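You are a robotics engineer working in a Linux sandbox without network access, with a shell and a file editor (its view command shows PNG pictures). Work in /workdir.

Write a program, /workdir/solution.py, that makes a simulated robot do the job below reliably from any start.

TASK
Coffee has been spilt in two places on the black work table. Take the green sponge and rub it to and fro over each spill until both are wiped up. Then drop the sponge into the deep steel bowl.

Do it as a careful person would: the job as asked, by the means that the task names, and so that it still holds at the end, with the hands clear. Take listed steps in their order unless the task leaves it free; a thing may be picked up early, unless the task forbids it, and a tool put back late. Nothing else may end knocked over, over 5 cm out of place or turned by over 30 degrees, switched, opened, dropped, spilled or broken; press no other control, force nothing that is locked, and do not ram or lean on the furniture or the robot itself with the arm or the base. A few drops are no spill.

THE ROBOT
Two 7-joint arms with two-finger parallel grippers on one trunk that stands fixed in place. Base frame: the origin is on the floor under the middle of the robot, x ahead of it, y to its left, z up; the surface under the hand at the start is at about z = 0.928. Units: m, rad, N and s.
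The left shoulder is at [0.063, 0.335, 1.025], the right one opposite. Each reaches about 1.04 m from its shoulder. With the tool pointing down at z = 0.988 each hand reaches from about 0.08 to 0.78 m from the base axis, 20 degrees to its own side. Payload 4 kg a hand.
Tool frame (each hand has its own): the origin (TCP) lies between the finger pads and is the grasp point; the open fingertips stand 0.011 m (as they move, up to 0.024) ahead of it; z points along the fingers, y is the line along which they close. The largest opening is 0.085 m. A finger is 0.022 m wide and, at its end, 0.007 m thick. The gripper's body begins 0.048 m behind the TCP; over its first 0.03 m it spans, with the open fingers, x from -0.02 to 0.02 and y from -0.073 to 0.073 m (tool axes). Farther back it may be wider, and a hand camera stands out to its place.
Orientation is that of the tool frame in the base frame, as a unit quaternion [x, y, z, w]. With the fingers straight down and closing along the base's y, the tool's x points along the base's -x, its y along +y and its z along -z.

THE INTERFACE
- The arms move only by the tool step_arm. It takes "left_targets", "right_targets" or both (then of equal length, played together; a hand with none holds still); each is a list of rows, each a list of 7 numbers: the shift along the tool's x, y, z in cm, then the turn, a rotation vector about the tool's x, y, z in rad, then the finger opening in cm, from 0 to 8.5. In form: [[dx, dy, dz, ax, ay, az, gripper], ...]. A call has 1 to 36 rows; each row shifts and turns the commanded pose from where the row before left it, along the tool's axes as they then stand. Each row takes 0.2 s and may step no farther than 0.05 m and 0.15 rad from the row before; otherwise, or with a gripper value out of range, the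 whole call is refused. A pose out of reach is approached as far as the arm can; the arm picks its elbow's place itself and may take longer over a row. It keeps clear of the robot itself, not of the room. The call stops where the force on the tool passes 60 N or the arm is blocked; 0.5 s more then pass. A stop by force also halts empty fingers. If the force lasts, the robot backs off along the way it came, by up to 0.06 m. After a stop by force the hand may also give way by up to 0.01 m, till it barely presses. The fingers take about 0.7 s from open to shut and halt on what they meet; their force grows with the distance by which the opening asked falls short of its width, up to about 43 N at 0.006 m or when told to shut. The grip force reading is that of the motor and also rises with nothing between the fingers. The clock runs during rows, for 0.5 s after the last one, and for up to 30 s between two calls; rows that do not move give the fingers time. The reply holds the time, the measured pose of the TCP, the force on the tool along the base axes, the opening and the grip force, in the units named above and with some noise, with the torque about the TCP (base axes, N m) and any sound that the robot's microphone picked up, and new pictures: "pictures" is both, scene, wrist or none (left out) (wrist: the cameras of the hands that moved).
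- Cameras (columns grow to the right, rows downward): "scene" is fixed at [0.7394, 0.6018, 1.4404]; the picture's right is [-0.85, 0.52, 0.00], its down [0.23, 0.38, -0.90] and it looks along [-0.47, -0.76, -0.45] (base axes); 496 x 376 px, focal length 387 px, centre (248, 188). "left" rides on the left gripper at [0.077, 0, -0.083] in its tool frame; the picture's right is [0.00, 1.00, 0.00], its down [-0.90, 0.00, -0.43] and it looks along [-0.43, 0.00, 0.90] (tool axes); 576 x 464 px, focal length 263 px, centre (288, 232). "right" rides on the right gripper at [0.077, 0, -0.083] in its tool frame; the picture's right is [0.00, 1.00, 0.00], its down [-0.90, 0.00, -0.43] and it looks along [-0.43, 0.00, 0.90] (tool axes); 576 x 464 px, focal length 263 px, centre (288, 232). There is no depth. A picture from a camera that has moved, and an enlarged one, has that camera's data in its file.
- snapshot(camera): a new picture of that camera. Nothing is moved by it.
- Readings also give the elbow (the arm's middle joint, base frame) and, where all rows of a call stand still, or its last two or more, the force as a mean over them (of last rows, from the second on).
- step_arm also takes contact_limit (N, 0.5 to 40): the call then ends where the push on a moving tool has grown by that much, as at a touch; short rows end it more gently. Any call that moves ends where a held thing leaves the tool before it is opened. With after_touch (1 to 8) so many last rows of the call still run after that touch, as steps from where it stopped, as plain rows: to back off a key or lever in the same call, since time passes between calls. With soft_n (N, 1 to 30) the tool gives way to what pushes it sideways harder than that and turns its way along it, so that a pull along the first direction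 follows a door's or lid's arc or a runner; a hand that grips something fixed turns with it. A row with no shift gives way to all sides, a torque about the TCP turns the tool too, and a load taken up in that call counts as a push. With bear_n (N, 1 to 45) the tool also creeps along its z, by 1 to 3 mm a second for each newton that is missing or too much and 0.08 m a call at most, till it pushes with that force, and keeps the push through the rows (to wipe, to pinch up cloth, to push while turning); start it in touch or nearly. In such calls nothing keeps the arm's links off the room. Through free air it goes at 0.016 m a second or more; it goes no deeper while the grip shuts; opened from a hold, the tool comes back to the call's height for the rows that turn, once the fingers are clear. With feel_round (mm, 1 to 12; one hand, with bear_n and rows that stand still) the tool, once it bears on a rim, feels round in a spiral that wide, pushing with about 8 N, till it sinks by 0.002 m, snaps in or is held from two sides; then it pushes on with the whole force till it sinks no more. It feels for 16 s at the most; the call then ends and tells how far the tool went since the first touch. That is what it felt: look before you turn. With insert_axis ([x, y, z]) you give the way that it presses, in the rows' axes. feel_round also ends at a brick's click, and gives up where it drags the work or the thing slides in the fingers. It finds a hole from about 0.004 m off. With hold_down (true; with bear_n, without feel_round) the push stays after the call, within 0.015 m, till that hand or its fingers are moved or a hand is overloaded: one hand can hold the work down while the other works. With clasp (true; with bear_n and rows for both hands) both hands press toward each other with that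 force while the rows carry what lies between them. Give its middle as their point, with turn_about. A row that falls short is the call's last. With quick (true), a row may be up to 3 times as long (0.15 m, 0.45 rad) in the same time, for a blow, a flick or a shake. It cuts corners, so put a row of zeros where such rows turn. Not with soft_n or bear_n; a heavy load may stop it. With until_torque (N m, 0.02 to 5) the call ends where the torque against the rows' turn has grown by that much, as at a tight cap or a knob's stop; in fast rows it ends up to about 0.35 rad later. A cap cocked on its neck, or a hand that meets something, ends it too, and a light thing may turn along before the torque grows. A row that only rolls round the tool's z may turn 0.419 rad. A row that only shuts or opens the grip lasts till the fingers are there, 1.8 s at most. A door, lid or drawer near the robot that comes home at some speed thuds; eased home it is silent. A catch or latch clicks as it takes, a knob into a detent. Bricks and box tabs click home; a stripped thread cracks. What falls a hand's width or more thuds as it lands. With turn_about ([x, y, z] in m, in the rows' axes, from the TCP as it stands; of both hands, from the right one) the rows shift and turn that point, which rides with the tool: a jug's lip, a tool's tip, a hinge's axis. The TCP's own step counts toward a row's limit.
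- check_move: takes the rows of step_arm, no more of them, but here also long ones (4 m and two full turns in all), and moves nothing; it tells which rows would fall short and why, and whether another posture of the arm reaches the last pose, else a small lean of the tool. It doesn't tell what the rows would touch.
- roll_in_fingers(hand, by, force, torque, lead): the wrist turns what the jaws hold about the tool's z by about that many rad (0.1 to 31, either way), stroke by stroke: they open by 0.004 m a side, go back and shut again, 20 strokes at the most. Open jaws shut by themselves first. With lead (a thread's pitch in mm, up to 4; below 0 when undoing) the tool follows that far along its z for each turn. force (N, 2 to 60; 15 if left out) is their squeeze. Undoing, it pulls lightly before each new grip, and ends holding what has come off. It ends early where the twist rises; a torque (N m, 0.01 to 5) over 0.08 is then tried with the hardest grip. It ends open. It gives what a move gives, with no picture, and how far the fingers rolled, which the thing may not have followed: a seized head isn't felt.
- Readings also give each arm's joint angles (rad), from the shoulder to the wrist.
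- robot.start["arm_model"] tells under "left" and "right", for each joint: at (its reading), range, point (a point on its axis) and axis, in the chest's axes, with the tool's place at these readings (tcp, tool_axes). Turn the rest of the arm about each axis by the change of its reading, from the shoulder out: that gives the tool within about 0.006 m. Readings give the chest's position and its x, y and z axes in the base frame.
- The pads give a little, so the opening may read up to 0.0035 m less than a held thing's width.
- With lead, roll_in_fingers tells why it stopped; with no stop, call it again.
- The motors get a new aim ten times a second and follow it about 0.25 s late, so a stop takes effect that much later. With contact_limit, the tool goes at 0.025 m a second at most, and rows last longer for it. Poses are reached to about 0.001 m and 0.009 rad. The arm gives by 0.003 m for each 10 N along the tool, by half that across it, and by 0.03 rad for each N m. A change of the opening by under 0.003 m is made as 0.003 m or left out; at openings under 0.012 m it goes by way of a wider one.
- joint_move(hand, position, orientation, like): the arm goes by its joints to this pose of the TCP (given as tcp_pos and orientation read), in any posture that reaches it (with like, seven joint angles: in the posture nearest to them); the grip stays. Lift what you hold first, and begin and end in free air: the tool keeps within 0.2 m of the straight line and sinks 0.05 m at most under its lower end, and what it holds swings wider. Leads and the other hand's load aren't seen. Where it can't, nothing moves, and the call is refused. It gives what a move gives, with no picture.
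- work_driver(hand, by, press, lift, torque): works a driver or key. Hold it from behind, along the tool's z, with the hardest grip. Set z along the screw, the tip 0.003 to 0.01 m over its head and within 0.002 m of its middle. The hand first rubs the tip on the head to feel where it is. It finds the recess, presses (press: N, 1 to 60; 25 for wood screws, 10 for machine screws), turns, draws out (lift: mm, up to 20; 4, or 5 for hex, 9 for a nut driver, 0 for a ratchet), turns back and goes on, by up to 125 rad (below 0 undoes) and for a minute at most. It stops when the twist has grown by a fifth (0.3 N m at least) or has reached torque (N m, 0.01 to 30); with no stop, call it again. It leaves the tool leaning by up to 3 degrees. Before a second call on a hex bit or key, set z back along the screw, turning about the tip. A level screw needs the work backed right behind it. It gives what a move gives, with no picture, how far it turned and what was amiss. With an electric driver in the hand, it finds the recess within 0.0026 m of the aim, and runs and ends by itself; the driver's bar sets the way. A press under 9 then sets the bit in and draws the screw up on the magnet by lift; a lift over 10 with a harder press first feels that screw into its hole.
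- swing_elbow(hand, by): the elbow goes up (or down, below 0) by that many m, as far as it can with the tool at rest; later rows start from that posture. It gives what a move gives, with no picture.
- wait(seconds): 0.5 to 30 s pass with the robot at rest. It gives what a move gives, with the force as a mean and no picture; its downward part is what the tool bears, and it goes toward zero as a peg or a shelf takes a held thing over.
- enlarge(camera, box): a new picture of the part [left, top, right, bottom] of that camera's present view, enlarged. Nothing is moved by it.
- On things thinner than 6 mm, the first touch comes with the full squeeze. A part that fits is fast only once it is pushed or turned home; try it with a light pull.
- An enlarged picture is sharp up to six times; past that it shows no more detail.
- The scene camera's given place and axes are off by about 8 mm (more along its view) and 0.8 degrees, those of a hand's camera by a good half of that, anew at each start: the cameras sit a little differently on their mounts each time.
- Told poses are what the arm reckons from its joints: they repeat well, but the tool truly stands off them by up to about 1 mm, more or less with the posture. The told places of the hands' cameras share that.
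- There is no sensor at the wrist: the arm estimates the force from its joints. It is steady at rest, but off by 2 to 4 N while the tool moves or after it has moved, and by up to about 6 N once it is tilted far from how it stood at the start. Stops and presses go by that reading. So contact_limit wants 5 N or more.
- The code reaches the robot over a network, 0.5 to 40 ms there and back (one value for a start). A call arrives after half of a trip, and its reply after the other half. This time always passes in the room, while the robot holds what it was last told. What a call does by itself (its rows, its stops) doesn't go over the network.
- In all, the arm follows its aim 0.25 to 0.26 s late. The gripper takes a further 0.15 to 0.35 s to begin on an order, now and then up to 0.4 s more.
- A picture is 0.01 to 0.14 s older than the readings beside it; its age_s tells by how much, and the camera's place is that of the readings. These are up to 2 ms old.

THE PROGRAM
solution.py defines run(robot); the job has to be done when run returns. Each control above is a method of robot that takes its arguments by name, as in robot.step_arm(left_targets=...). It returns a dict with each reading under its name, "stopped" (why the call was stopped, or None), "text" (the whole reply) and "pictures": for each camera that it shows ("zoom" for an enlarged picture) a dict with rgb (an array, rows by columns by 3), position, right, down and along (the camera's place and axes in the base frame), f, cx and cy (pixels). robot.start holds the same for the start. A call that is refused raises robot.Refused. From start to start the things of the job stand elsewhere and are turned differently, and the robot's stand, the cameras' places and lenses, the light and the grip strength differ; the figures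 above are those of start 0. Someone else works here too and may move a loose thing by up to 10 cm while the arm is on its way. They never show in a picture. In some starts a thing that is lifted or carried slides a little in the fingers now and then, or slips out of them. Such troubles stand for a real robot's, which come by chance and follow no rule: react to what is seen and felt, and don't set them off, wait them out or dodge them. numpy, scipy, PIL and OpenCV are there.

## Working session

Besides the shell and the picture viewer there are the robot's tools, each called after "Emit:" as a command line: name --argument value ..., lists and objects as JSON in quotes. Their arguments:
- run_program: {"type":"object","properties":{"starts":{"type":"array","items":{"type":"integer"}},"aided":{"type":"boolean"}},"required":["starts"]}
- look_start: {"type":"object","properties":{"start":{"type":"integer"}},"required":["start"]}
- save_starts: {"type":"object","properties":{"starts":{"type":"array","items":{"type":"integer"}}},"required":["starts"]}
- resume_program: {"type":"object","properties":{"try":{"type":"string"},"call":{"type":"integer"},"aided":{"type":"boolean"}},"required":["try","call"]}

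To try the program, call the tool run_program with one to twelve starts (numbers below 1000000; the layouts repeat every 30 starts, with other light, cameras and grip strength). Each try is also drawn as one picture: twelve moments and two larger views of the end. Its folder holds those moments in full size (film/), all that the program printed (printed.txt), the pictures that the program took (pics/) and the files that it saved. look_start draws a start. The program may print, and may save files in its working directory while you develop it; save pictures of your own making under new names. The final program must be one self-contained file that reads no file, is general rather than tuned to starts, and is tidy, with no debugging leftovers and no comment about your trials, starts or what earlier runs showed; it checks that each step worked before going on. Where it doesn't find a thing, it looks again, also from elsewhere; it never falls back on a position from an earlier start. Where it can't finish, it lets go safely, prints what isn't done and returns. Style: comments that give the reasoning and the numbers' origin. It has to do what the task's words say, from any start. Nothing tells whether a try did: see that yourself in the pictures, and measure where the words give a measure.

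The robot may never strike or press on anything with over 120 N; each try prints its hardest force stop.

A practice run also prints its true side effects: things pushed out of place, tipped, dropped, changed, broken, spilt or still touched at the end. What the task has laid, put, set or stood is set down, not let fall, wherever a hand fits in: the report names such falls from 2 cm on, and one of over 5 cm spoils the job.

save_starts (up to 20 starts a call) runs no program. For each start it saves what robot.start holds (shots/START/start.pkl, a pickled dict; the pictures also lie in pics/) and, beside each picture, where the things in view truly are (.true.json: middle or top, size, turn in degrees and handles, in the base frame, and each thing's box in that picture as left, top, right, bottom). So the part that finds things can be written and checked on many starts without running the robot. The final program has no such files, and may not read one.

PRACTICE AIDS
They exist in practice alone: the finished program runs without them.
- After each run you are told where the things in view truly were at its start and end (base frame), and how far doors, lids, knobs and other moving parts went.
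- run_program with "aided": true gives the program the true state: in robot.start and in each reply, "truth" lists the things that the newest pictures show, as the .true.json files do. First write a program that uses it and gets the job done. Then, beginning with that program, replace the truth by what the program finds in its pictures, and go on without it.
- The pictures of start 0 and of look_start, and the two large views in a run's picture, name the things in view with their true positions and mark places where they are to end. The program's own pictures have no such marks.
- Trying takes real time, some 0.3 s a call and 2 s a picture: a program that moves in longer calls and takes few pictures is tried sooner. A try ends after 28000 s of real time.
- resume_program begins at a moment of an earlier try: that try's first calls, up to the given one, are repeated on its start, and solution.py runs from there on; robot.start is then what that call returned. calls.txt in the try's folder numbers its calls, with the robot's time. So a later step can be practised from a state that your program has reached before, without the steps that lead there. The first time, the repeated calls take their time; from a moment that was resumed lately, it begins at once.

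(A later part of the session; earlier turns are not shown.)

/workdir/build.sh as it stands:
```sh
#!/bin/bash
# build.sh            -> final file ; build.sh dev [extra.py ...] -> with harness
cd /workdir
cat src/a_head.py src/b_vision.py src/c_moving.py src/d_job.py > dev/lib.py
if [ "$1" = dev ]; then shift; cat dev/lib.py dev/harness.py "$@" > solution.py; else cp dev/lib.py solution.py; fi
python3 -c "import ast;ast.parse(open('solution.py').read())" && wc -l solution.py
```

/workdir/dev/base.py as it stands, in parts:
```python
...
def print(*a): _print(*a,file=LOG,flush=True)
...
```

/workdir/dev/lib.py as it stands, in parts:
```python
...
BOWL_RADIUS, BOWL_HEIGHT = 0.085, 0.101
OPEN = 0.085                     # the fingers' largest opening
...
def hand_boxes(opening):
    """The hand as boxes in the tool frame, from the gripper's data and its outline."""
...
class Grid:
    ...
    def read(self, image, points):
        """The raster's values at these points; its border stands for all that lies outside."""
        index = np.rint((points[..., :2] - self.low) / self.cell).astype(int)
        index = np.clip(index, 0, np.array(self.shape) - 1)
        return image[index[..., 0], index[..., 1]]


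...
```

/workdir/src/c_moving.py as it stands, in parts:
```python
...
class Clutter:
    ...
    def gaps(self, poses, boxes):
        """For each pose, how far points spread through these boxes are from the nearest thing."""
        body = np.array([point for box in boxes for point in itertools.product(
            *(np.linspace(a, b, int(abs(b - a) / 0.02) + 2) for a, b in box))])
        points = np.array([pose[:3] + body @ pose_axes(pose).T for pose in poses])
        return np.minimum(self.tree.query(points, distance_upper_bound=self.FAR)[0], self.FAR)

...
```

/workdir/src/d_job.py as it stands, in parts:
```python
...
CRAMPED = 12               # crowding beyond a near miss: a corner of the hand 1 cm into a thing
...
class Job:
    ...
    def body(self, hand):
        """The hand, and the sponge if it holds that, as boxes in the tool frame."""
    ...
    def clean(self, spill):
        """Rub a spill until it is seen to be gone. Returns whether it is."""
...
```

```bash
cd /workdir; cat src/d_job.py
```

```text
# ---------------------------------------------------------------- the job

# Where each hand looks from: x, y toward its own side, and degrees of lean. The first pair shows
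# the near and the far half of what the arms reach; the others serve while something is missing.
LOOKOUTS = (((0.46, 0.13, 0), (0.56, 0.18, 25)),
            ((0.36, 0.27, 0), (0.58, 0.06, 0)),
            ((0.46, 0.42, 0), (0.58, 0.32, 0)))
HIGH = TABLE + 0.26        # about the height at which the hands start: above all on the table
ROUNDS = 4                 # rounds of rubbing on one spill before it is given up
ATTEMPTS = 6               # fresh starts after a setback
CRAMPED = 12               # crowding beyond a near miss: a corner of the hand 1 cm into a thing
TURNS = np.radians(np.arange(-180, 180, 30))

# place and yaw are the hand's as it took the sponge; outline is the sponge in its camera.
Hold = namedtuple("Hold", "hand place yaw size outline")


def resting_pose(hand, x, y, z, degrees=0):
    """A pose with the camera toward the robot, looking out, and the wrist turned as at the start."""
    place = np.array([x, y * SIDE[hand], z])
    return reach_for(hand, place, outward(hand, place) + np.pi + 0.55 * SIDE[hand], degrees)


def vantage(hand, target, yaw):
    """The pose 0.19 m above a target from which the camera sees it whole, past a held sponge."""
    place = target + 0.19 * UP
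    for _ in range(8):             # moving changes the lean, and with it where the camera looks
        pose = reach_for(hand, place, yaw)
        axes = pose_axes(pose)
        camera = place + axes @ CAMERA
        place = place + 0.4 * (target - camera - axes[:, 2] * (target - camera)[2] / axes[2, 2])
    return pose


def strokes(spill, size, yaw, side, margin):
    """The level places that the sponge's middle passes as it rubs a spill to and fro.

    The sponge goes broadside on and starts beside the coffee, so that it wipes and doesn't dab.
    Its edges hardly press, so they pass the spill's by the margin, and at the turns by 1 cm more.
    """
    along, across = heading(yaw), side * heading(yaw + np.pi / 2)
    u, v = FINE.xy[spill] @ along[:2], FINE.xy[spill] @ across[:2]
    middle = (u.min() + u.max()) / 2
    spread = max(np.ptp(u) / 2 + margin - size[0] / 2, 0.01)
    count = int(np.ceil(spread / (size[0] / 2)))       # lanes overlap by half a sponge at least
    beyond = margin + 0.01 - size[1] / 2
    near, far = v.min() - beyond, v.max() + beyond
    way = [(middle, v.min() - size[1] / 2 - 0.005)]
    # Once over takes up the puddle, and once more what that has smeared.
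    for lane in 2 * sorted(np.linspace(-spread, spread, 2 * count + 1), key=abs):
        way += [(middle + lane, end) for end in (near, far, near, far, near)]
    return [a * along + b * across for a, b in way + way[:1]]


class Job:
    """The steps of the job and what is known so far."""

    def __init__(self, robot):
        self.arms = Arms(robot)
        self.views = [View(robot.start["pictures"][hand], robot.start) for hand in HANDS]
        self.spills = []               # all that were found
        self.waiting = []              # those still to be rubbed
        self.wiped = 0                 # how many were seen to be clean afterwards
        self.dropped = False
        self.hold = None
        self.bowl = None
        self.raised = np.empty((0, 3))
        self.clutter = Clutter(self.raised, None)

    def work(self):
        """Do whatever is left to do, beginning with empty hands."""
        sponge = self.survey()
        if self.bowl is not None and (
                sponge is None or np.linalg.norm((sponge.centre - self.bowl)[:2]) < BOWL_RADIUS):
            # It may have fallen into the bowl. Then all that can be done is to see what is clean.
            self.dropped = sponge_in_bowl(self.watch_bowl(self.free_hand([self.bowl])), self.bowl)
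            if self.dropped:
                self.wiped += sum(not self.inspect(self.free_hand([middle_of(spill)]), spill).any()
                                  for spill in self.waiting)
                return
        if sponge is None:
            raise Setback("the sponge is nowhere to be seen")
        self.pick(sponge)
        if len(self.spills) < 2:
            self.survey()              # the sponge may have lain in front of one
        while self.waiting:
            self.wiped += self.clean(self.waiting[0])
            self.waiting.pop(0)
        self.drop()

    # ------------------------------------------------------------ getting about

    def body(self, hand):
        """The hand, and the sponge if it holds that, as boxes in the tool frame."""
        boxes = hand_boxes(self.arms.opening[hand])
        if self.hold and self.hold.hand == hand:
            length, width, height = self.hold.size
            bottom = self.hold.place[2] - TABLE
            boxes.append(((-length / 2, length / 2), (-width / 2, width / 2),
                          (bottom - height, bottom)))
        return boxes

    def awkwardness(self, hand, poses):
        """The cost of working at these poses: things close by, or the last joint near its end."""
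        twist = max(abs(wrap(self.arms.twist(hand, pose))) for pose in poses)
        return self.clutter.crowding(poses, self.body(hand)) + 100 * max(twist - 2.7, 0)

    def travel(self, hand, goal):
        """Up, across at the lowest height that clears everything on the way, and down."""
        here = self.arms.pose(hand)
        lowest = max(here[2], goal[2], TABLE + 0.07)
        for z in [*np.arange(lowest, HIGH, 0.02), max(lowest, HIGH)]:
            up, across = (reach_for(hand, at_height(end, z), end[3]) for end in (here, goal))
            way = self.arms.route(hand, [up, across])[len(self.arms.route(hand, [up])) - 1:]
            if self.clutter.gaps(way, self.body(hand)).min() > 0.025:
                break
        self.arms.move(hand, [up, across, goal])
        self.arms.raise_elbow(hand)

    def park(self, hand):
        """Out to its own side, where it is out of the other arm's way and still sees the table."""
        goal = resting_pose(hand, 0.31, 0.42, HIGH + 0.05)
        if np.linalg.norm(self.arms.pose(hand)[:3] - goal[:3]) > 0.02:
            self.travel(hand, goal)

    def free_hand(self, places):
        """The hand that reaches all these places more easily; the other one makes room for it."""
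        hand, other = sorted(HANDS, key=lambda name: max(
            np.linalg.norm((place - shoulder(name))[:2]) for place in places))
        self.park(other)
        return hand

    # ------------------------------------------------------------ looking

    def scan(self, hand, x, y, degrees):
        """Three views for stereo; 4 cm apart they still look alike enough to be matched."""
        pose = resting_pose(hand, x, y, HIGH, degrees)
        self.travel(hand, pose)
        views = [self.arms.look(hand)]
        for step in 0.04 * np.eye(2, 6):
            self.arms.move(hand, [pose + step])
            views.append(self.arms.look(hand))
        return views

    def survey(self):
        """Find the spills, the bowl and all that is in the way. Returns the sponge, or None."""
        views, self.views = self.views, []             # the start's pictures soon go out of date
        raised, sponges, bowls = [], [], []
        for lookouts in LOOKOUTS:
            for hand, (x, y, degrees) in itertools.product(("right", "left"), lookouts):
                self.park(OTHER[hand])
                triple = self.scan(hand, x, y, degrees)
                views += triple
                raised.append(find_raised(triple))
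                sponges += filter(None, [find_sponge(triple[0])])
                bowls += filter(None, map(find_bowl, triple))
            for spill in find_spills(views):
                if len(self.spills) < 2 and not any((spill & known).any() for known in self.spills):
                    self.spills.append(spill)
                    self.waiting.append(spill)
            if sponges and bowls and len(self.spills) == 2:
                break
        self.raised, self.bowl = np.vstack(raised), None
        if bowls:
            self.bowl = max(bowls, key=lambda bowl: bowl[1])[0]
            apart = np.linalg.norm((self.raised - self.bowl)[:, :2], axis=1)
            self.raised = self.raised[apart > BOWL_RADIUS + 0.025]
        self.clutter = Clutter(self.raised, self.bowl)
        return min(sponges, key=lambda sponge: (not sponge.whole, sponge.misfit), default=None)

    def spot_bowl(self, view):
        """Note where the bowl stands now, if this view shows it."""
        found = find_bowl(view)
        # It may have been moved by 10 cm; anything round that is farther off is another thing.
        if not found or self.bowl is not None and np.linalg.norm(found[0] - self.bowl) > 0.15:
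            return False
        self.bowl = found[0]
        self.clutter = Clutter(self.raised, self.bowl)
        return True

    def watch_bowl(self, hand):
        """A view into the bowl, wherever it has been put in the meantime.

        The first looks are from low over its mouth, where a sponge that slips still falls in.
        """
        for wide in (False, False, True, True):
            self.spot_bowl(self.arms.look(OTHER[hand]))
            expected = self.bowl
            if expected is None:
                break
            yaw = outward(hand, expected)
            close = reach_for(hand, expected + 0.08 * UP - 0.04 * heading(yaw), yaw)
            self.travel(hand, vantage(hand, expected, yaw) if wide else close)
            view = self.arms.look(hand)
            # Each camera places it to within 15 mm.
            if self.spot_bowl(view) and np.linalg.norm(self.bowl - expected) < 0.03:
                return view
        raise Setback("the bowl is not where it was expected")

    def check_hold(self):
        """Rubbing alone changes the sponge's outline by a tenth; a slide of 1 cm, by a quarter."""
        if not self.arms.squeezes(self.hold.hand):
            raise Setback("the sponge is not in the fingers")
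        if overlap(self.arms.look(self.hold.hand).green(), self.hold.outline) < 0.78:
            raise Setback("the sponge has slid in the fingers")

    # ------------------------------------------------------------ handling

    def grasp(self, hand, sponge):
        """The awkwardness, place and yaw of the easier way to pinch the sponge across its width."""
        # The shut fingertips end 8 mm above the table, and the palm stays off the sponge.
        place = at_height(sponge.centre, TABLE + max(0.029, sponge.size[2] - 0.04))
        cost, yaw = min((self.awkwardness(hand, [reach_for(hand, place, yaw)]), yaw)
                        for yaw in (sponge.yaw, sponge.yaw + np.pi))
        return cost, place, yaw

    def draw_out(self, hand, sponge):
        """Drag the sponge into the open with the shut fingertips on its top. Returns it as moved."""
        # Not toward the robot, where the table ends.
        paths = [[sponge._replace(centre=sponge.centre + distance * heading(angle))
                  for distance in (0, 0.045, 0.09)] for angle in np.radians(np.arange(-90, 91, 30))]
        path = min(paths, key=lambda path: sum(self.grasp(hand, stage)[0] for stage in path))
        self.arms.grip(hand, 0)
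        z = TABLE + sponge.size[2] + 0.018             # the fingertips sink in by 6 mm
        way = min(([reach_for(hand, at_height(stage.centre, z), yaw) for stage in path]
                   for yaw in TURNS), key=lambda way: self.awkwardness(hand, way))
        self.travel(hand, lifted(way[0], 0.03))
        self.arms.move(hand, [*way, lifted(way[-1], 0.08)], contact_limit=20)
        self.arms.grip(hand, OPEN)
        return path[-1]

    def pick(self, sponge):
        """Come down on the sponge in three steps, and from the top again whenever it has moved."""
        hand = self.free_hand([sponge.centre, *map(middle_of, self.waiting)])
        self.arms.grip(hand, OPEN)
        hovers = steps = (0.13, 0.05, 0.0)
        for _ in range(10):
            if steps is hovers:
                awkwardness, place, yaw = self.grasp(hand, sponge)
                self.travel(hand, reach_for(hand, place + steps[0] * UP, yaw))
            else:
                place, yaw = at_height(sponge.centre, place[2]), yaw + wrap(sponge.yaw - yaw, np.pi)
                self.arms.move(hand, [reach_for(hand, place + steps[0] * UP, yaw)], contact_limit=8)
            # Which face it rests on is told from above; close up, the fingers hide too much.
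            sizes = RESTING if steps is hovers else [sponge.size]
            expected, sponge = sponge, find_sponge(self.arms.look(hand), sizes)
            if sponge is None:
                raise Setback("the sponge is not where it was")
            # The open fingers leave 13 mm on either side of it.
            if (np.linalg.norm(sponge.centre - expected.centre) > 0.01
                    or abs(wrap(sponge.yaw - expected.yaw, np.pi)) > 0.15):
                steps = hovers
            elif awkwardness > CRAMPED:
                sponge = self.draw_out(hand, sponge)
            elif len(steps) > 1:
                steps = steps[1:]
            else:
                break
        else:
            raise Setback("the sponge could not be lined up with the fingers")
        # Squeezed foam holds less coffee, so it is pinched by no more than a sixth.
        self.arms.grip(hand, 0.845 * sponge.size[1])
        self.hold = Hold(hand, place, yaw, sponge.size, self.arms.look(hand).green())
        self.arms.move(hand, [reach_for(hand, place + 0.04 * UP, yaw)])
        self.check_hold()
        self.waiting.sort(key=lambda spill: np.linalg.norm(middle_of(spill) - place))

    def rub(self, spill):
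        """One round over a spill, with the hand turned so that it has room."""
        hand = self.hold.hand
        here = self.arms.pose(hand)
        z = self.hold.place[2] - 0.0015        # this much squash presses with some 3 N
        plans = []
        for turn, side, margin in itertools.product(TURNS, (1, -1), (0.022, 0.012)):
            yaw = here[3] + turn
            way = [reach_for(hand, at_height(place, z), yaw)
                   for place in strokes(spill, self.hold.size, yaw, side, margin)]
            awkwardness = self.awkwardness(hand, np.unique(way, axis=0))
            # With equal room: turn little, rub wide, and don't carry the sponge over the coffee.
            detour = 2 * abs(turn) - 150 * margin + 4 * np.linalg.norm((way[0] - here)[:2])
            if awkwardness < 2 * CRAMPED:
                plans.append((awkwardness + detour, way))
        if not plans:
            raise Setback("there is no room to rub a spill")
        way = min(plans, key=lambda plan: plan[0])[1]
        self.travel(hand, lifted(way[0], 0.02))
        self.check_hold()
        self.arms.move(hand, way[:1], contact_limit=12)
        self.arms.move(hand, way[1:], step=0.02)       # 0.1 m/s, so that nothing is flung about

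    def inspect(self, hand, spill):
        """What is left of a spill, as seen from right above it."""
        self.travel(hand, vantage(hand, middle_of(spill), self.arms.pose(hand)[3]))
        return find_traces(self.arms.look(hand), spill)

    def clean(self, spill):
        """Rub a spill until it is seen to be gone. Returns whether it is."""
        area = spill
        for _ in range(ROUNDS):
            self.spot_bowl(self.arms.look(OTHER[self.hold.hand]))
            self.rub(area)
            left = self.inspect(self.hold.hand, spill)
            if not left.any():
                return True
            area = spill | left
        return False

    def drop(self):
        """Let the sponge go from as low in the bowl as the hand has room, and see that it is in."""
        hand = self.hold.hand
        self.watch_bowl(hand)
        # With the camera on the far side, leaning lifts it away from the rim.
        yaw = outward(hand, self.bowl)
        for height in np.arange(-0.02, 0.08, 0.005):
            low, above, high = (reach_for(hand, self.bowl + (height + rise) * UP, yaw)
                                for rise in (0, 0.07, 0.15))
            if self.clutter.gaps([low], hand_boxes(OPEN)).min() > 0.025:
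                break
        ajar = self.hold.size[1] + 0.012
        for _ in range(5):
            self.arms.move(hand, [above])
            self.arms.move(hand, [low], contact_limit=6)
            if not self.hold:
                # It hangs on a finger. Narrowed, the hand goes deep enough to rub it off in the bowl.
                self.arms.grip(hand, ajar)
                deep = lifted(low, -0.03)
                with contextlib.suppress(Setback):
                    self.arms.move(hand, [deep, deep + [0, 0, 0, 0.5, 0, 0], deep], contact_limit=6)
                self.arms.move(hand, [low])
            self.arms.grip(hand, OPEN)
            self.hold = None
            views = []
            for pose in (above, high):
                self.arms.move(hand, [pose])
                views.append(self.arms.look(hand))
            # Left behind, it shrinks to half between the views; on a finger, it stays the same.
            if overlap(*map(without_mirror_images, views)) < 0.75:
                self.dropped = sponge_in_bowl(views[-1], self.bowl)
                break
        if not self.dropped:
            raise Setback("the sponge is not in the bowl")

    def withdraw(self):
        """Set the sponge down where it came from if it is still held, and take both hands away."""
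        if self.hold:
            hand, place, yaw = self.hold[:3]
            with contextlib.suppress(Setback):
                if self.arms.squeezes(hand):
                    self.travel(hand, reach_for(hand, place + 0.04 * UP, yaw))
            with contextlib.suppress(Setback):
                if self.arms.squeezes(hand):
                    here = self.arms.pose(hand)
                    self.arms.move(hand, [reach_for(hand, at_height(here, place[2]), here[3])],
                                   contact_limit=8)
            self.hold = None
        for hand in HANDS:
            with contextlib.suppress(Setback):
                self.arms.grip(hand, OPEN)
                self.park(hand)


def run(robot):
    job = Job(robot)
    for _ in range(ATTEMPTS):
        try:
            job.work()
            break
        except Setback as setback:
            print(f"Setback: {setback}.")
        finally:
            job.withdraw()
    if job.wiped < 2:
        print(f"Not done: {len(job.spills)} of the two spills found, {job.wiped} seen to be wiped up.")
    if not job.dropped:
        print("Not done: the sponge is not in the bowl.")
    if job.wiped == 2 and job.dropped:
        print("Both spills are wiped up and the sponge is in the bowl.")
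```

```bash
cd /workdir; awk 'length>100{print FILENAME": "FNR": "length": "$0}' src/*.py; python3 -m pyflakes dev/lib.py 2>&1 | head; python3 - <<'E'
import ast,re
s=open('/workdir/dev/lib.py').read()
t=ast.parse(s)
names=set()
for n in ast.walk(t):
    if isinstance(n,(ast.FunctionDef,ast.ClassDef)): names.add(n.name)
for n in t.body:
    if isinstance(n,ast.Assign):
        for x in ast.walk(n.targets[0]):
            if isinstance(x,ast.Name): names.add(x.id)
for n in sorted(names):
    c=len(re.findall(r'\b'+n+r'\b',s))
    if c<2: print('unused',n)
E
cat dev/harness.py; cat dev/summ.py; ls runs
```

```text
src/d_job.py: 21: 101:     """A pose with the camera toward the robot, looking out, and the wrist turned as at the start."""
src/d_job.py: 220: 101:         """Drag the sponge into the open with the shut fingertips on its top. Returns it as moved."""
src/d_job.py: 326: 102:                 # It hangs on a finger. Narrowed, the hand goes deep enough to rub it off in the bowl.
src/d_job.py: 375: 103:         print(f"Not done: {len(job.spills)} of the two spills found, {job.wiped} seen to be wiped up.")
python3.13: No module named pyflakes


# ================= dev harness (never part of the final file)
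import pickle, time, traceback
LOG = open('log.txt', 'w')
def log(*a): print(*a, file=LOG, flush=True)
np.set_printoptions(precision=4, suppress=True, linewidth=200)
STAGE = ['start']; COUNT = [0]; JOB = []
def _stage(name):
    inner = getattr(Job, name)
    def outer(self, *a, **k):
        STAGE.append(name); t = time.process_time(); JOB[:] = [self]
        try:
            r = inner(self, *a, **k)
            if name == 'survey':
                log('SURVEY', r and (r.centre, r.yaw), 'bowl', self.bowl, [middle_of(s)[:2] for s in self.spills])
                pickle.dump((self.raised, self.bowl, self.spills), open('survey%03d.pk' % COUNT[0], 'wb'))
            if name == 'draw_out': log('DRAWN', a[1].centre, r.centre)
            if name == 'spot_bowl': log('BOWL', find_bowl(a[0]))
            return r
        except Setback as e:
            log('SETBACK in', name, e); raise
        finally:
            STAGE.pop()
            if name in ('survey', 'rub', 'pick', 'drop'): log(name, 'cpu %.1f' % (time.process_time() - t))
    setattr(Job, name, outer)
for _n in 'survey pick draw_out rub inspect clean drop withdraw watch_bowl spot_bowl'.split(): _stage(_n)
_play = Arms._play
def _logged_play(self, hand, rows, **o):
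    _play(self, hand, rows, **o); r = self.readings
    ex = [t for t in r['text'].split('\n') if not t.startswith(('left_', 'right_', 'clock', 'chest', 'left joints allow', 'right joints allow'))]
    log(STAGE[-1], r['clock'], hand[0], len(rows), self.pose(hand), 'F', r[hand + '_ft_force'], 'w', r[hand + '_grip_width'], r[hand + '_grasp_force'], 'q', r[hand + '_joint angles'][2:], r['stopped'] or '', ex or '')
Arms._play = _logged_play
def _look(self, hand):
    self.readings = self.robot.wait(seconds=0.5)
    p = self.robot.snapshot(camera=hand)['pictures'][hand]; COUNT[0] += 1
    pickle.dump((p, {k: v for k, v in self.readings.items() if k != 'pictures'}), open(f'p{COUNT[0]:03d}_{STAGE[-1]}_{hand}.pkl', 'wb'))
    return View(p, self.readings)
Arms.look = _look

TRACE = []
_move = Arms.move
def _traced_move(self, hand, stops, step=0.04, **o):
    job = JOB[0] if JOB else None
    if job:
        poses = self.route(hand, stops, step); boxes = job.body(hand)
        TRACE.append((STAGE[-1], hand, poses, boxes, job.clutter.gaps(poses, boxes).min(), job.clutter.crowding(poses, boxes)))
        pickle.dump(TRACE, open('trace.pk', 'wb'))
    _move(self, hand, stops, step, **o)
Arms.move = _traced_move
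_raise = Arms.raise_elbow
def _logged_raise(self, hand):
    a = self.readings; p = self.pose(hand); _raise(self, hand); b = self.readings
    if a is not b: log('ELBOW', round(b['clock'] - a['clock'], 1), a[hand + '_joint angles'][2:], b[hand + '_joint angles'][2:], self.pose(hand) - p, b['stopped'])
Arms.raise_elbow = _logged_raise

_traces = find_traces
def find_traces(view, spill):
    r = _traces(view, spill)
    brown, seen = view.on_plane(view.brown(), FINE, TABLE)[0], view.open_cells(FINE, TABLE)
    near = FINE.grow(spill, 0.03) & seen
    brown = brown - np.median(brown[near & ~FINE.grow(spill, 0.012)])
    log('INSPECT drops %.1f cm2 tint %.4f seen %.2f' % ((near & (brown > .06)).sum() * .04, np.median(brown[spill & seen]), seen[spill].mean()))
    return r

_overlap = overlap
def overlap(a, b):
    r = _overlap(a, b)
    if STAGE[-1] == 'drop': log('DROPIOU %.2f' % r, a.sum(), b.sum())
    if STAGE[-1] in ('pick', 'rub'): log('HOLD iou %.3f' % r)
    return r
import sys,glob,re,json,pickle,os; sys.path.insert(0,'/workdir/dev')
from lib import *
def truth(s):
    T={}
    for c in('left','right','scene'):
        for t in json.load(open(f'/workdir/shots/{s}/pics/000_{c}.true.json'))['things']: T[t['name']]=t
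    return np.array(T['green sponge']['centre'][:2]),np.array(T['deep steel bowl']['centre'][:2])
def true_gaps(d):
    s=int(d.split('start')[1])%30
    if s>=20 or not os.path.exists(d+'/trace.pk'): return ''
    c,b=truth(s); xy=COARSE.xy-c; P=[]
    for m,h in((np.linalg.norm(xy-[.052,-.129],axis=-1)<.04,.1),(np.linalg.norm(xy-[.036,-.085],axis=-1)<.012,.088),(np.linalg.norm(xy-[.029,-.066],axis=-1)<.009,.085),(np.linalg.norm(xy-[.005,-.315],axis=-1)<.016,.14),(np.linalg.norm(xy-[.07,-.41],axis=-1)<.055,.072),((xy[...,0]>.1)&(xy[...,0]<.25)&(xy[...,1]>.015)&(xy[...,1]<.18),.14)):
        P.append(np.column_stack([COARSE.xy[m],np.full(m.sum(),TABLE+h)]))
    C=Clutter(np.vstack(P),at_height(b,1.029)); G={}
    for st,h,poses,boxes,gap,crowd in pickle.load(open(d+'/trace.pk','rb')):
        st=st if st in('pick','rub','drop') else 'else'; g=G.get(st,(1,1,0)); G[st]=(min(g[0],C.gaps(poses,boxes).min()),min(g[1],gap),max(g[2],crowd))
    return ' '.join(f'{k} {1000*v[0]:.0f}/{1000*v[1]:.0f}/{v[2]:.1f}' for k,v in sorted(G.items()))
for d in sorted(glob.glob(f'/workdir/runs/{sys.argv[1]}_*'),key=lambda d:int(d.split('start')[1])):
    L=open(d+'/log.txt').read().split('\n')
    ins=' '.join('%s/%.0f'%(l.split()[2],1000*float(l.split()[5])) for l in L if l.startswith('INSPECT'))
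    iou=[float(l.split()[2]) for l in L if l.startswith('HOLD')]
    bw=' '.join('-' if 'None' in l else l.split()[-1][1:4] for l in L if l.startswith('BOWL'))
    def poses(tag): return [np.array(re.search(r'\[(.*?)\]',l).group(1).split(),float) for l in L if l.startswith(tag+' ') and ' F ' in l]
    rub=poses('rub'); yaws=sorted({int(np.degrees(p[3])) for p in rub}); dr=poses('drop')
    low=min(dr,key=lambda p:p[2]) if dr else np.zeros(6)
    fz=[float(re.search(r'F \[(.*?)\]',l).group(1).split(',')[2]) for l in L if l.startswith('rub ') and ' F ' in l]
    print(d.split('start')[1],'| drops/tint',ins,'| iou %.2f'%min(iou+[1]),'| bowl',bw,'| yaw',yaws,'z %.3f'%max([p[2] for p in rub]+[0]),'F %.0f'%max(fz+[0]),'| drop z %.3f lean %.0f'%(low[2],np.degrees(np.hypot(*low[4:]))),'| looks',len(glob.glob(d+'/p*_pick_*.pkl')),[l[11:80] for l in L if l.startswith('SETBACK')][:3] or '','\n      true gap/seen gap/crowding:',true_gaps(d))
002_start0
003_start0
004_start0
005_start0
006_start1
006_start2
006_start3
006_start4
006_start5
006_start6
007_start10
007_start11
007_start12
007_start13
007_start14
007_start15
007_start16
007_start17
007_start18
007_start7
007_start8
007_start9
008_start1
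008_start1208
008_start305
008_start32
008_start43213
008_start63
008_start900016
008_start94
009_start1
009_start16
010_start14
010_start16
010_start17
010_start305
010_start34
010_start66
011_start16
011_start17
011_start34
011_start66
012_start16
012_start34
013_start124
013_start30
013_start31
013_start38
013_start40
013_start41
013_start43
013_start62
013_start95
013_start96
014_start35
014_start36
014_start61
014_start64
014_start68
014_start70
014_start71
014_start73
015_start70
016_start70
017_start70
018_start3000
018_start3032
018_start3063
018_start3097
018_start3129
018_start3162
018_start3195
018_start3227
018_start3258
018_start3289
019_start70
020_start100
020_start103
020_start154
020_start91
020_start92
021_start70
022_start70
023_start70
024_start70
```

```bash
cd /workdir; python3 - <<'E'
p='src/d_job.py'; s=open(p).read()
def rep(a,b):
    global s
    assert s.count(a)==1,(a,s.count(a)); s=s.replace(a,b)
rep('"""A pose with the camera toward the robot, looking out, and the wrist turned as at the start."""',
    '"""A pose with the camera toward the robot, looking out, and the last joint off its end."""')
rep('"""Drag the sponge into the open with the shut fingertips on its top. Returns it as moved."""',
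    '"""Drag the sponge into the open with shut fingertips on its top. Returns it as moved."""')
rep("# It hangs on a finger. Narrowed, the hand goes deep enough to rub it off in the bowl.",
    "# It hangs on a finger. Narrowed, the hand goes deep enough to rub it off.")
rep('''        print(f"Not done: {len(job.spills)} of the two spills found, {job.wiped} seen to be wiped up.")''',
    '''        print(f"Not done: of two spills, {len(job.spills)} found and {job.wiped} seen to be clean.")''')
rep('''            if self.clutter.gaps([low], hand_boxes(OPEN)).min() > 0.025:
                break
        ajar''','''            if self.clutter.gaps([low], hand_boxes(OPEN)).min() > CLEARANCE:
                break
        ajar''')
rep('''            if self.clutter.gaps(way, self.body(hand)).min() > 0.025:''','''            if self.clutter.gaps(way, self.body(hand)).min() > CLEARANCE:''')
rep('''self.raised = self.raised[apart > BOWL_RADIUS + 0.025]''','''self.raised = self.raised[apart > BOWL_RADIUS + CLEARANCE]''')
rep('''ROUNDS = 4 ''','''CLEARANCE = 0.025          # the cameras place things to within 15 mm; 10 mm more are to spare
ROUNDS = 4 ''')
rep('''            if awkwardness < 2 * CRAMPED:
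''','''            if awkwardness < 2 * CRAMPED:      # the sponge's soft corners count here, too
''')
rep('''        ajar = self.hold.size[1] + 0.012
''','''        ajar = self.hold.size[1] + 0.012       # wide enough not to pinch it again
''')
open(p,'w').write(s)
E
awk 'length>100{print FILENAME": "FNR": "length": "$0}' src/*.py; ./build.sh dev
```

```text
979 solution.py
```

Emit:
run_program --starts '[6001,6034,6065,6096,6128,6160,6191,6223,6254,6286]'

```text
start 6001: the program ran to its end; ended at 171 s after 99 calls; force stops 0; side effects: none; picture: runs/025_start6001/film.png
truly, at the start (base frame, m): green sponge middle [0.57, 0.2, 0.943]; deep steel bowl middle [0.398, -0.285, 0.978], turned -67.0 degrees; brass pestle middle [0.575, -0.115, 0.998], turned -90.0 degrees; cream jug middle [0.622, 0.071, 0.978], turned 110.0 degrees; brass mortar middle [0.64, -0.21, 0.964], turned -90.0 degrees; dried lime middle [0.696, -0.087, 0.942], turned -90.0 degrees; front noodle roll middle [0.704, 0.3, 1.016], turned to 0.0 degrees (shut 0.0, open 360.0)
truly, at the end (base frame, m): green sponge middle [0.397, -0.286, 0.964]; deep steel bowl middle [0.398, -0.285, 0.978], turned -67.0 degrees; sour cherry middle [0.593, -0.372, 0.942], turned -90.0 degrees; sour cherry middle [0.593, -0.349, 0.942], turned -90.0 degrees; saucer middle [0.605, -0.36, 0.937], turned -90.0 degrees; sour cherry middle [0.616, -0.372, 0.942], turned -90.0 degrees; sour cherry middle [0.616, -0.349, 0.942], turned -90.0 degrees; noodle roller crank middle [0.73, 0.438, 1.093], turned to 0.0 degrees (shut 0.0, open 360.0)
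truly, parts that move: front noodle roll turns from 0 (shut) to 360 (open) degrees: 0 at the start, 0 to 0 on the way, 0 at the end; noodle roller crank turns from 0 (shut) to 360 (open) degrees: 0 at the start, 0 to 0 on the way, 0 at the end; cherry stoner plunger slides from 0 (shut) to 22 (open) mm: -0 at the start, -0 to -0 on the way, -0 at the end; back noodle roll turns from 0 (shut) to 360 (open) degrees: 0 at the start, 0 to 0 on the way, 0 at the end; butter churn crank turns from 0 (shut) to 360 (open) degrees: 0 at the start, 0 to 0 on the way, 0 at the end; churn dasher turns from 0 (shut) to 360 (open) degrees: 0 at the start, 0 to 0 on the way, 0 at the end
Both spills are wiped up and the sponge is in the bowl.

start 6034: the program ran to its end; ended at 164 s after 99 calls; force stops 0; side effects: none; picture: runs/025_start6034/film.png
truly, at the start (base frame, m): green sponge middle [0.62, 0.25, 0.943]; deep steel bowl middle [0.437, -0.226, 0.978], turned 52.0 degrees; brass pestle middle [0.625, -0.065, 0.998], turned -90.0 degrees; brass mortar middle [0.69, -0.16, 0.964], turned -90.0 degrees; sour cherry middle [0.643, -0.299, 0.942], turned -90.0 degrees; cream jug middle [0.672, 0.121, 0.978], turned 110.0 degrees
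truly, at the end (base frame, m): green sponge middle [0.439, -0.225, 0.963]; deep steel bowl middle [0.437, -0.226, 0.978], turned 52.0 degrees
truly, parts that move: cherry stoner plunger slides from 0 (shut) to 22 (open) mm: -0 at the start, -0 to -0 on the way, -0 at the end; front noodle roll turns from 0 (shut) to 360 (open) degrees: 0 at the start, 0 to 0 on the way, 0 at the end; back noodle roll turns from 0 (shut) to 360 (open) degrees: 0 at the start, 0 to 0 on the way, 0 at the end; noodle roller crank turns from 0 (shut) to 360 (open) degrees: 0 at the start, 0 to 0 on the way, 0 at the end; butter churn crank turns from 0 (shut) to 360 (open) degrees: 0 at the start, 0 to 0 on the way, 0 at the end; churn dasher turns from 0 (shut) to 360 (open) degrees: 0 at the start, 0 to 0 on the way, 0 at the end
Both spills are wiped up and the sponge is in the bowl.

start 6065: the program ran to its end; ended at 172 s after 102 calls; force stops 0; side effects: none; picture: runs/025_start6065/film.png
truly, at the start (base frame, m): green sponge middle [0.67, 0.2, 0.943]; deep steel bowl middle [0.462, -0.317, 0.978], turned 23.0 degrees; brass pestle middle [0.675, -0.115, 0.998], turned -90.0 degrees
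truly, at the end (base frame, m): green sponge middle [0.463, -0.322, 0.961]; deep steel bowl middle [0.462, -0.317, 0.978], turned 23.0 degrees
truly, parts that move: cherry stoner plunger slides from 0 (shut) to 22 (open) mm: -0 at the start, -0 to -0 on the way, -0 at the end; front noodle roll turns from 0 (shut) to 360 (open) degrees: 0 at the start, 0 to 0 on the way, 0 at the end; back noodle roll turns from 0 (shut) to 360 (open) degrees: 0 at the start, 0 to 0 on the way, 0 at the end; noodle roller crank turns from 0 (shut) to 360 (open) degrees: 0 at the start, 0 to 0 on the way, 0 at the end; butter churn crank turns from 0 (shut) to 360 (open) degrees: 0 at the start, 0 to 0 on the way, 0 at the end; churn dasher turns from 0 (shut) to 360 (open) degrees: 0 at the start, 0 to 0 on the way, 0 at the end
Both spills are wiped up and the sponge is in the bowl.

start 6096: the program ran to its end; ended at 175 s after 103 calls; force stops 0; side effects: none; picture: runs/025_start6096/film.png
truly, at the start (base frame, m): green sponge middle [0.62, 0.25, 0.943]; deep steel bowl middle [0.452, -0.176, 0.978], turned 62.0 degrees; brass pestle middle [0.625, -0.065, 0.998], turned -90.0 degrees; cream jug middle [0.672, 0.122, 0.978], turned 110.0 degrees; brass mortar middle [0.69, -0.16, 0.964], turned -90.0 degrees
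truly, at the end (base frame, m): green sponge middle [0.452, -0.177, 0.964]; deep steel bowl middle [0.452, -0.176, 0.978], turned 62.0 degrees
truly, parts that move: cherry stoner plunger slides from 0 (shut) to 22 (open) mm: -0 at the start, -0 to -0 on the way, -0 at the end; front noodle roll turns from 0 (shut) to 360 (open) degrees: 0 at the start, 0 to 0 on the way, 0 at the end; back noodle roll turns from 0 (shut) to 360 (open) degrees: 0 at the start, 0 to 0 on the way, 0 at the end; noodle roller crank turns from 0 (shut) to 360 (open) degrees: 0 at the start, 0 to 0 on the way, 0 at the end; butter churn crank turns from 0 (shut) to 360 (open) degrees: 0 at the start, 0 to 0 on the way, 0 at the end; churn dasher turns from 0 (shut) to 360 (open) degrees: 0 at the start, 0 to 0 on the way, 0 at the end
Both spills are wiped up and the sponge is in the bowl.

start 6128: the program ran to its end; ended at 172 s after 102 calls; force stops 0; side effects: none; picture: runs/025_start6128/film.png
truly, at the start (base frame, m): green sponge middle [0.57, 0.15, 0.943]; deep steel bowl middle [0.398, -0.343, 0.978], turned 171.0 degrees; brass pestle middle [0.575, -0.165, 0.998], turned -90.0 degrees; cream jug middle [0.622, 0.021, 0.978], turned 110.0 degrees; brass mortar middle [0.64, -0.26, 0.964], turned -90.0 degrees; front noodle roll middle [0.704, 0.25, 1.016], turned to 0.0 degrees (shut 0.0, open 360.0); back noodle roll middle [0.733, 0.25, 1.016], turned to 0.0 degrees (shut 0.0, open 360.0)
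truly, at the end (base frame, m): green sponge middle [0.403, -0.348, 0.961]; deep steel bowl middle [0.398, -0.343, 0.978], turned 171.0 degrees; sour cherry middle [0.593, -0.422, 0.942], turned -90.0 degrees; sour cherry middle [0.593, -0.399, 0.942], turned -90.0 degrees; saucer middle [0.605, -0.41, 0.937], turned -90.0 degrees; sour cherry middle [0.616, -0.422, 0.942], turned -90.0 degrees; sour cherry middle [0.616, -0.399, 0.942], turned -90.0 degrees; brass pestle middle [0.575, -0.165, 0.998], turned -90.0 degrees
truly, parts that move: front noodle roll turns from 0 (shut) to 360 (open) degrees: 0 at the start, 0 to 0 on the way, 0 at the end; back noodle roll turns from 0 (shut) to 360 (open) degrees: 0 at the start, 0 to 0 on the way, 0 at the end; noodle roller crank turns from 0 (shut) to 360 (open) degrees: 0 at the start, 0 to 0 on the way, 0 at the end; cherry stoner plunger slides from 0 (shut) to 22 (open) mm: -0 at the start, -0 to -0 on the way, -0 at the end; butter churn crank turns from 0 (shut) to 360 (open) degrees: 0 at the start, 0 to 0 on the way, 0 at the end; churn dasher turns from 0 (shut) to 360 (open) degrees: 0 at the start, 0 to 0 on the way, 0 at the end
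Both spills are wiped up and the sponge is in the bowl.

start 6160: the program ran to its end; ended at 171 s after 100 calls; force stops 0; side effects: none; picture: runs/025_start6160/film.png
truly, at the start (base frame, m): green sponge middle [0.62, 0.2, 0.943]; deep steel bowl middle [0.452, -0.18, 0.978], turned 61.0 degrees; brass pestle middle [0.625, -0.115, 0.998], turned -90.0 degrees; brass mortar middle [0.69, -0.21, 0.964], turned -90.0 degrees; cream jug middle [0.672, 0.072, 0.978], turned 110.0 degrees
truly, at the end (base frame, m): green sponge middle [0.455, -0.183, 0.964]; deep steel bowl middle [0.452, -0.18, 0.978], turned 61.0 degrees
truly, parts that move: cherry stoner plunger slides from 0 (shut) to 22 (open) mm: -0 at the start, -0 to -0 on the way, -0 at the end; front noodle roll turns from 0 (shut) to 360 (open) degrees: 0 at the start, 0 to 0 on the way, 0 at the end; back noodle roll turns from 0 (shut) to 360 (open) degrees: 0 at the start, 0 to 0 on the way, 0 at the end; noodle roller crank turns from 0 (shut) to 360 (open) degrees: 0 at the start, 0 to 0 on the way, 0 at the end; butter churn crank turns from 0 (shut) to 360 (open) degrees: 0 at the start, 0 to 0 on the way, 0 at the end; churn dasher turns from 0 (shut) to 360 (open) degrees: 0 at the start, 0 to 0 on the way, 0 at the end
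Both spills are wiped up and the sponge is in the bowl.

start 6191: the program ran to its end; ended at 203 s after 106 calls; force stops 0; side effects: none; picture: runs/025_start6191/film.png
truly, at the start (base frame, m): green sponge middle [0.57, 0.25, 0.943]; deep steel bowl middle [0.429, -0.211, 0.978], turned 66.0 degrees; brass pestle middle [0.575, -0.065, 0.998], turned -90.0 degrees; brass mortar middle [0.64, -0.16, 0.964], turned -90.0 degrees; cream jug middle [0.622, 0.121, 0.978], turned 110.0 degrees; sour cherry middle [0.593, -0.299, 0.942], turned -90.0 degrees; dried lime middle [0.696, -0.037, 0.942], turned -90.0 degrees; sour cherry middle [0.616, -0.299, 0.942], turned -90.0 degrees; sour cherry middle [0.593, -0.322, 0.942], turned -90.0 degrees; saucer middle [0.605, -0.31, 0.937], turned -90.0 degrees; sour cherry middle [0.616, -0.322, 0.942], turned -90.0 degrees
truly, at the end (base frame, m): green sponge middle [0.429, -0.216, 0.963]; deep steel bowl middle [0.429, -0.211, 0.978], turned 66.0 degrees; sour cherry middle [0.593, -0.322, 0.942], turned -90.0 degrees; sour cherry middle [0.593, -0.299, 0.942], turned -90.0 degrees; saucer middle [0.605, -0.31, 0.937], turned -90.0 degrees; sour cherry middle [0.616, -0.322, 0.942], turned -90.0 degrees; sour cherry middle [0.616, -0.299, 0.942], turned -90.0 degrees; noodle roller crank middle [0.73, 0.488, 1.093], turned to 0.0 degrees (shut 0.0, open 360.0)
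truly, parts that move: cherry stoner plunger slides from 0 (shut) to 22 (open) mm: -0 at the start, -0 to -0 on the way, -0 at the end; front noodle roll turns from 0 (shut) to 360 (open) degrees: 0 at the start, 0 to 0 on the way, 0 at the end; back noodle roll turns from 0 (shut) to 360 (open) degrees: 0 at the start, 0 to 0 on the way, 0 at the end; noodle roller crank turns from 0 (shut) to 360 (open) degrees: 0 at the start, 0 to 0 on the way, 0 at the end; butter churn crank turns from 0 (shut) to 360 (open) degrees: 0 at the start, 0 to 0 on the way, 0 at the end; churn dasher turns from 0 (shut) to 360 (open) degrees: 0 at the start, 0 to 0 on the way, 0 at the end
Both spills are wiped up and the sponge is in the bowl.

start 6223: the program ran to its end; ended at 174 s after 100 calls; force stops 0; side effects: none; picture: runs/025_start6223/film.png
truly, at the start (base frame, m): green sponge middle [0.62, 0.2, 0.943]; deep steel bowl middle [0.418, -0.332, 0.978], turned -13.0 degrees; brass pestle middle [0.625, -0.115, 0.998], turned -90.0 degrees; cream jug middle [0.672, 0.071, 0.978], turned 110.0 degrees; brass mortar middle [0.69, -0.21, 0.964], turned -90.0 degrees
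truly, at the end (base frame, m): green sponge middle [0.419, -0.338, 0.96]; deep steel bowl middle [0.418, -0.332, 0.978], turned -13.0 degrees; sour cherry middle [0.643, -0.372, 0.942], turned -90.0 degrees
truly, parts that move: cherry stoner plunger slides from 0 (shut) to 22 (open) mm: -0 at the start, -0 to -0 on the way, -0 at the end; front noodle roll turns from 0 (shut) to 360 (open) degrees: 0 at the start, 0 to 0 on the way, 0 at the end; back noodle roll turns from 0 (shut) to 360 (open) degrees: 0 at the start, 0 to 0 on the way, 0 at the end; noodle roller crank turns from 0 (shut) to 360 (open) degrees: 0 at the start, 0 to 0 on the way, 0 at the end; butter churn crank turns from 0 (shut) to 360 (open) degrees: 0 at the start, 0 to 0 on the way, 0 at the end; churn dasher turns from 0 (shut) to 360 (open) degrees: 0 at the start, 0 to 0 on the way, 0 at the end
Both spills are wiped up and the sponge is in the bowl.

start 6254: the program ran to its end; ended at 176 s after 104 calls; force stops 0; side effects: none; picture: runs/025_start6254/film.png
truly, at the start (base frame, m): green sponge middle [0.67, 0.2, 0.943]; deep steel bowl middle [0.525, -0.287, 0.978], turned 19.0 degrees; brass pestle middle [0.675, -0.115, 0.998], turned -90.0 degrees
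truly, at the end (base frame, m): green sponge middle [0.532, -0.295, 0.96]; deep steel bowl middle [0.526, -0.289, 0.978], turned 19.0 degrees
truly, parts that move: cherry stoner plunger slides from 0 (shut) to 22 (open) mm: -0 at the start, -0 to -0 on the way, -0 at the end; front noodle roll turns from 0 (shut) to 360 (open) degrees: 0 at the start, 0 to 0 on the way, 0 at the end; back noodle roll turns from 0 (shut) to 360 (open) degrees: 0 at the start, 0 to 0 on the way, 0 at the end; noodle roller crank turns from 0 (shut) to 360 (open) degrees: 0 at the start, 0 to 0 on the way, 0 at the end; butter churn crank turns from 0 (shut) to 360 (open) degrees: 0 at the start, 0 to 0 on the way, 0 at the end; churn dasher turns from 0 (shut) to 360 (open) degrees: 0 at the start, 0 to 0 on the way, 0 at the end
Both spills are wiped up and the sponge is in the bowl.

start 6286: the program ran to its end; ended at 170 s after 100 calls; force stops 0; side effects: none; picture: runs/025_start6286/film.png
truly, at the start (base frame, m): green sponge middle [0.62, 0.15, 0.943]; deep steel bowl middle [0.46, -0.215, 0.978], turned -16.0 degrees; brass pestle middle [0.625, -0.165, 0.998], turned -90.0 degrees; cream jug middle [0.672, 0.021, 0.978], turned 110.0 degrees; brass mortar middle [0.69, -0.26, 0.964], turned -90.0 degrees
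truly, at the end (base frame, m): green sponge middle [0.459, -0.215, 0.963]; deep steel bowl middle [0.46, -0.215, 0.978], turned -16.0 degrees; sour cherry middle [0.643, -0.422, 0.942], turned -90.0 degrees; sour cherry middle [0.643, -0.399, 0.942], turned -90.0 degrees
truly, parts that move: cherry stoner plunger slides from 0 (shut) to 22 (open) mm: -0 at the start, -0 to -0 on the way, -0 at the end; front noodle roll turns from 0 (shut) to 360 (open) degrees: 0 at the start, 0 to 0 on the way, 0 at the end; back noodle roll turns from 0 (shut) to 360 (open) degrees: 0 at the start, 0 to 0 on the way, 0 at the end; noodle roller crank turns from 0 (shut) to 360 (open) degrees: 0 at the start, 0 to 0 on the way, 0 at the end; butter churn crank turns from 0 (shut) to 360 (open) degrees: 0 at the start, 0 to 0 on the way, 0 at the end; churn dasher turns from 0 (shut) to 360 (open) degrees: 0 at the start, 0 to 0 on the way, 0 at the end
Both spills are wiped up and the sponge is in the bowl.
```

```bash
cd /workdir; python3 dev/summ.py 025
```

```text
6001 | drops/tint 0.0/1 0.0/2 | iou 0.92 | bowl .87 .87 .88 .88 | yaw [99] z 0.975 F 5 | drop z 1.033 lean 12 | looks 5  
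      true gap/seen gap/crowding: drop 24/22/0.4 else 40/40/0.0 pick 16/7/2.0 rub 19/7/1.4
6034 | drops/tint 0.0/0 0.0/3 | iou 0.93 | bowl .75 .74 .75 .89 | yaw [99] z 0.976 F 4 | drop z 1.034 lean 7 | looks 5  
      true gap/seen gap/crowding: drop 21/23/0.4 else 40/40/0.0 pick 17/17/1.3 rub 27/17/0.4
6065 | drops/tint 0.0/1 0.0/0 | iou 0.94 | bowl .86 .87 .88 .84 | yaw [99] z 0.976 F 6 | drop z 1.035 lean 22 | looks 5  
      true gap/seen gap/crowding: drop 24/23/0.4 else 38/40/0.0 pick 16/8/2.7 rub 18/12/1.2
6096 | drops/tint 0.0/-0 0.0/3 | iou 0.94 | bowl .57 .56 .57 .85 | yaw [100] z 0.976 F 3 | drop z 1.034 lean 1 | looks 5  
      true gap/seen gap/crowding: drop 22/23/0.4 else 40/40/0.0 pick 17/16/1.6 rub 21/17/0.9
6128 | drops/tint 0.0/-1 0.0/3 | iou 0.94 | bowl .90 .90 .90 .84 | yaw [99, 100] z 0.976 F 4 | drop z 1.038 lean 21 | looks 6  
      true gap/seen gap/crowding: drop 22/25/0.3 else 39/37/0.0 pick 17/25/0.4 rub 24/20/1.3
6160 | drops/tint 0.0/-1 0.0/4 | iou 0.94 | bowl .64 .64 .63 .86 | yaw [99] z 0.976 F 5 | drop z 1.034 lean 2 | looks 5  
      true gap/seen gap/crowding: drop 20/24/0.4 else 36/40/0.0 pick 16/22/0.5 rub 8/15/0.9
6191 | drops/tint 0.0/0 0.0/4 | iou 0.93 | bowl .76 .76 .76 .86 | yaw [99, 100] z 0.975 F 5 | drop z 1.034 lean 5 | looks 6  
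      true gap/seen gap/crowding: drop 16/23/0.4 else 40/40/0.0 pick 16/13/2.5 rub 19/20/1.3
6223 | drops/tint 0.0/0 0.0/4 | iou 0.94 | bowl .89 .89 .89 .85 | yaw [99] z 0.976 F 4 | drop z 1.034 lean 21 | looks 5  
      true gap/seen gap/crowding: drop 21/24/0.4 else 38/40/0.0 pick 17/15/1.9 rub 19/17/1.0
6254 | drops/tint 0.0/-0 0.0/3 | iou 0.90 | bowl .82 .81 .84 .87 | yaw [99] z 0.976 F 4 | drop z 1.044 lean 25 | looks 6  
      true gap/seen gap/crowding: drop 24/27/0.1 else 38/36/0.0 pick 18/15/3.3 rub 28/18/1.4
6286 | drops/tint 0.0/0 0.0/-1 | iou 0.92 | bowl .85 .85 .84 .89 | yaw [69, 70, 99, 100] z 0.976 F 6 | drop z 1.034 lean 9 | looks 5  
      true gap/seen gap/crowding: drop 20/23/0.4 else 40/40/0.0 pick 16/25/0.2 rub 20/19/0.5
```

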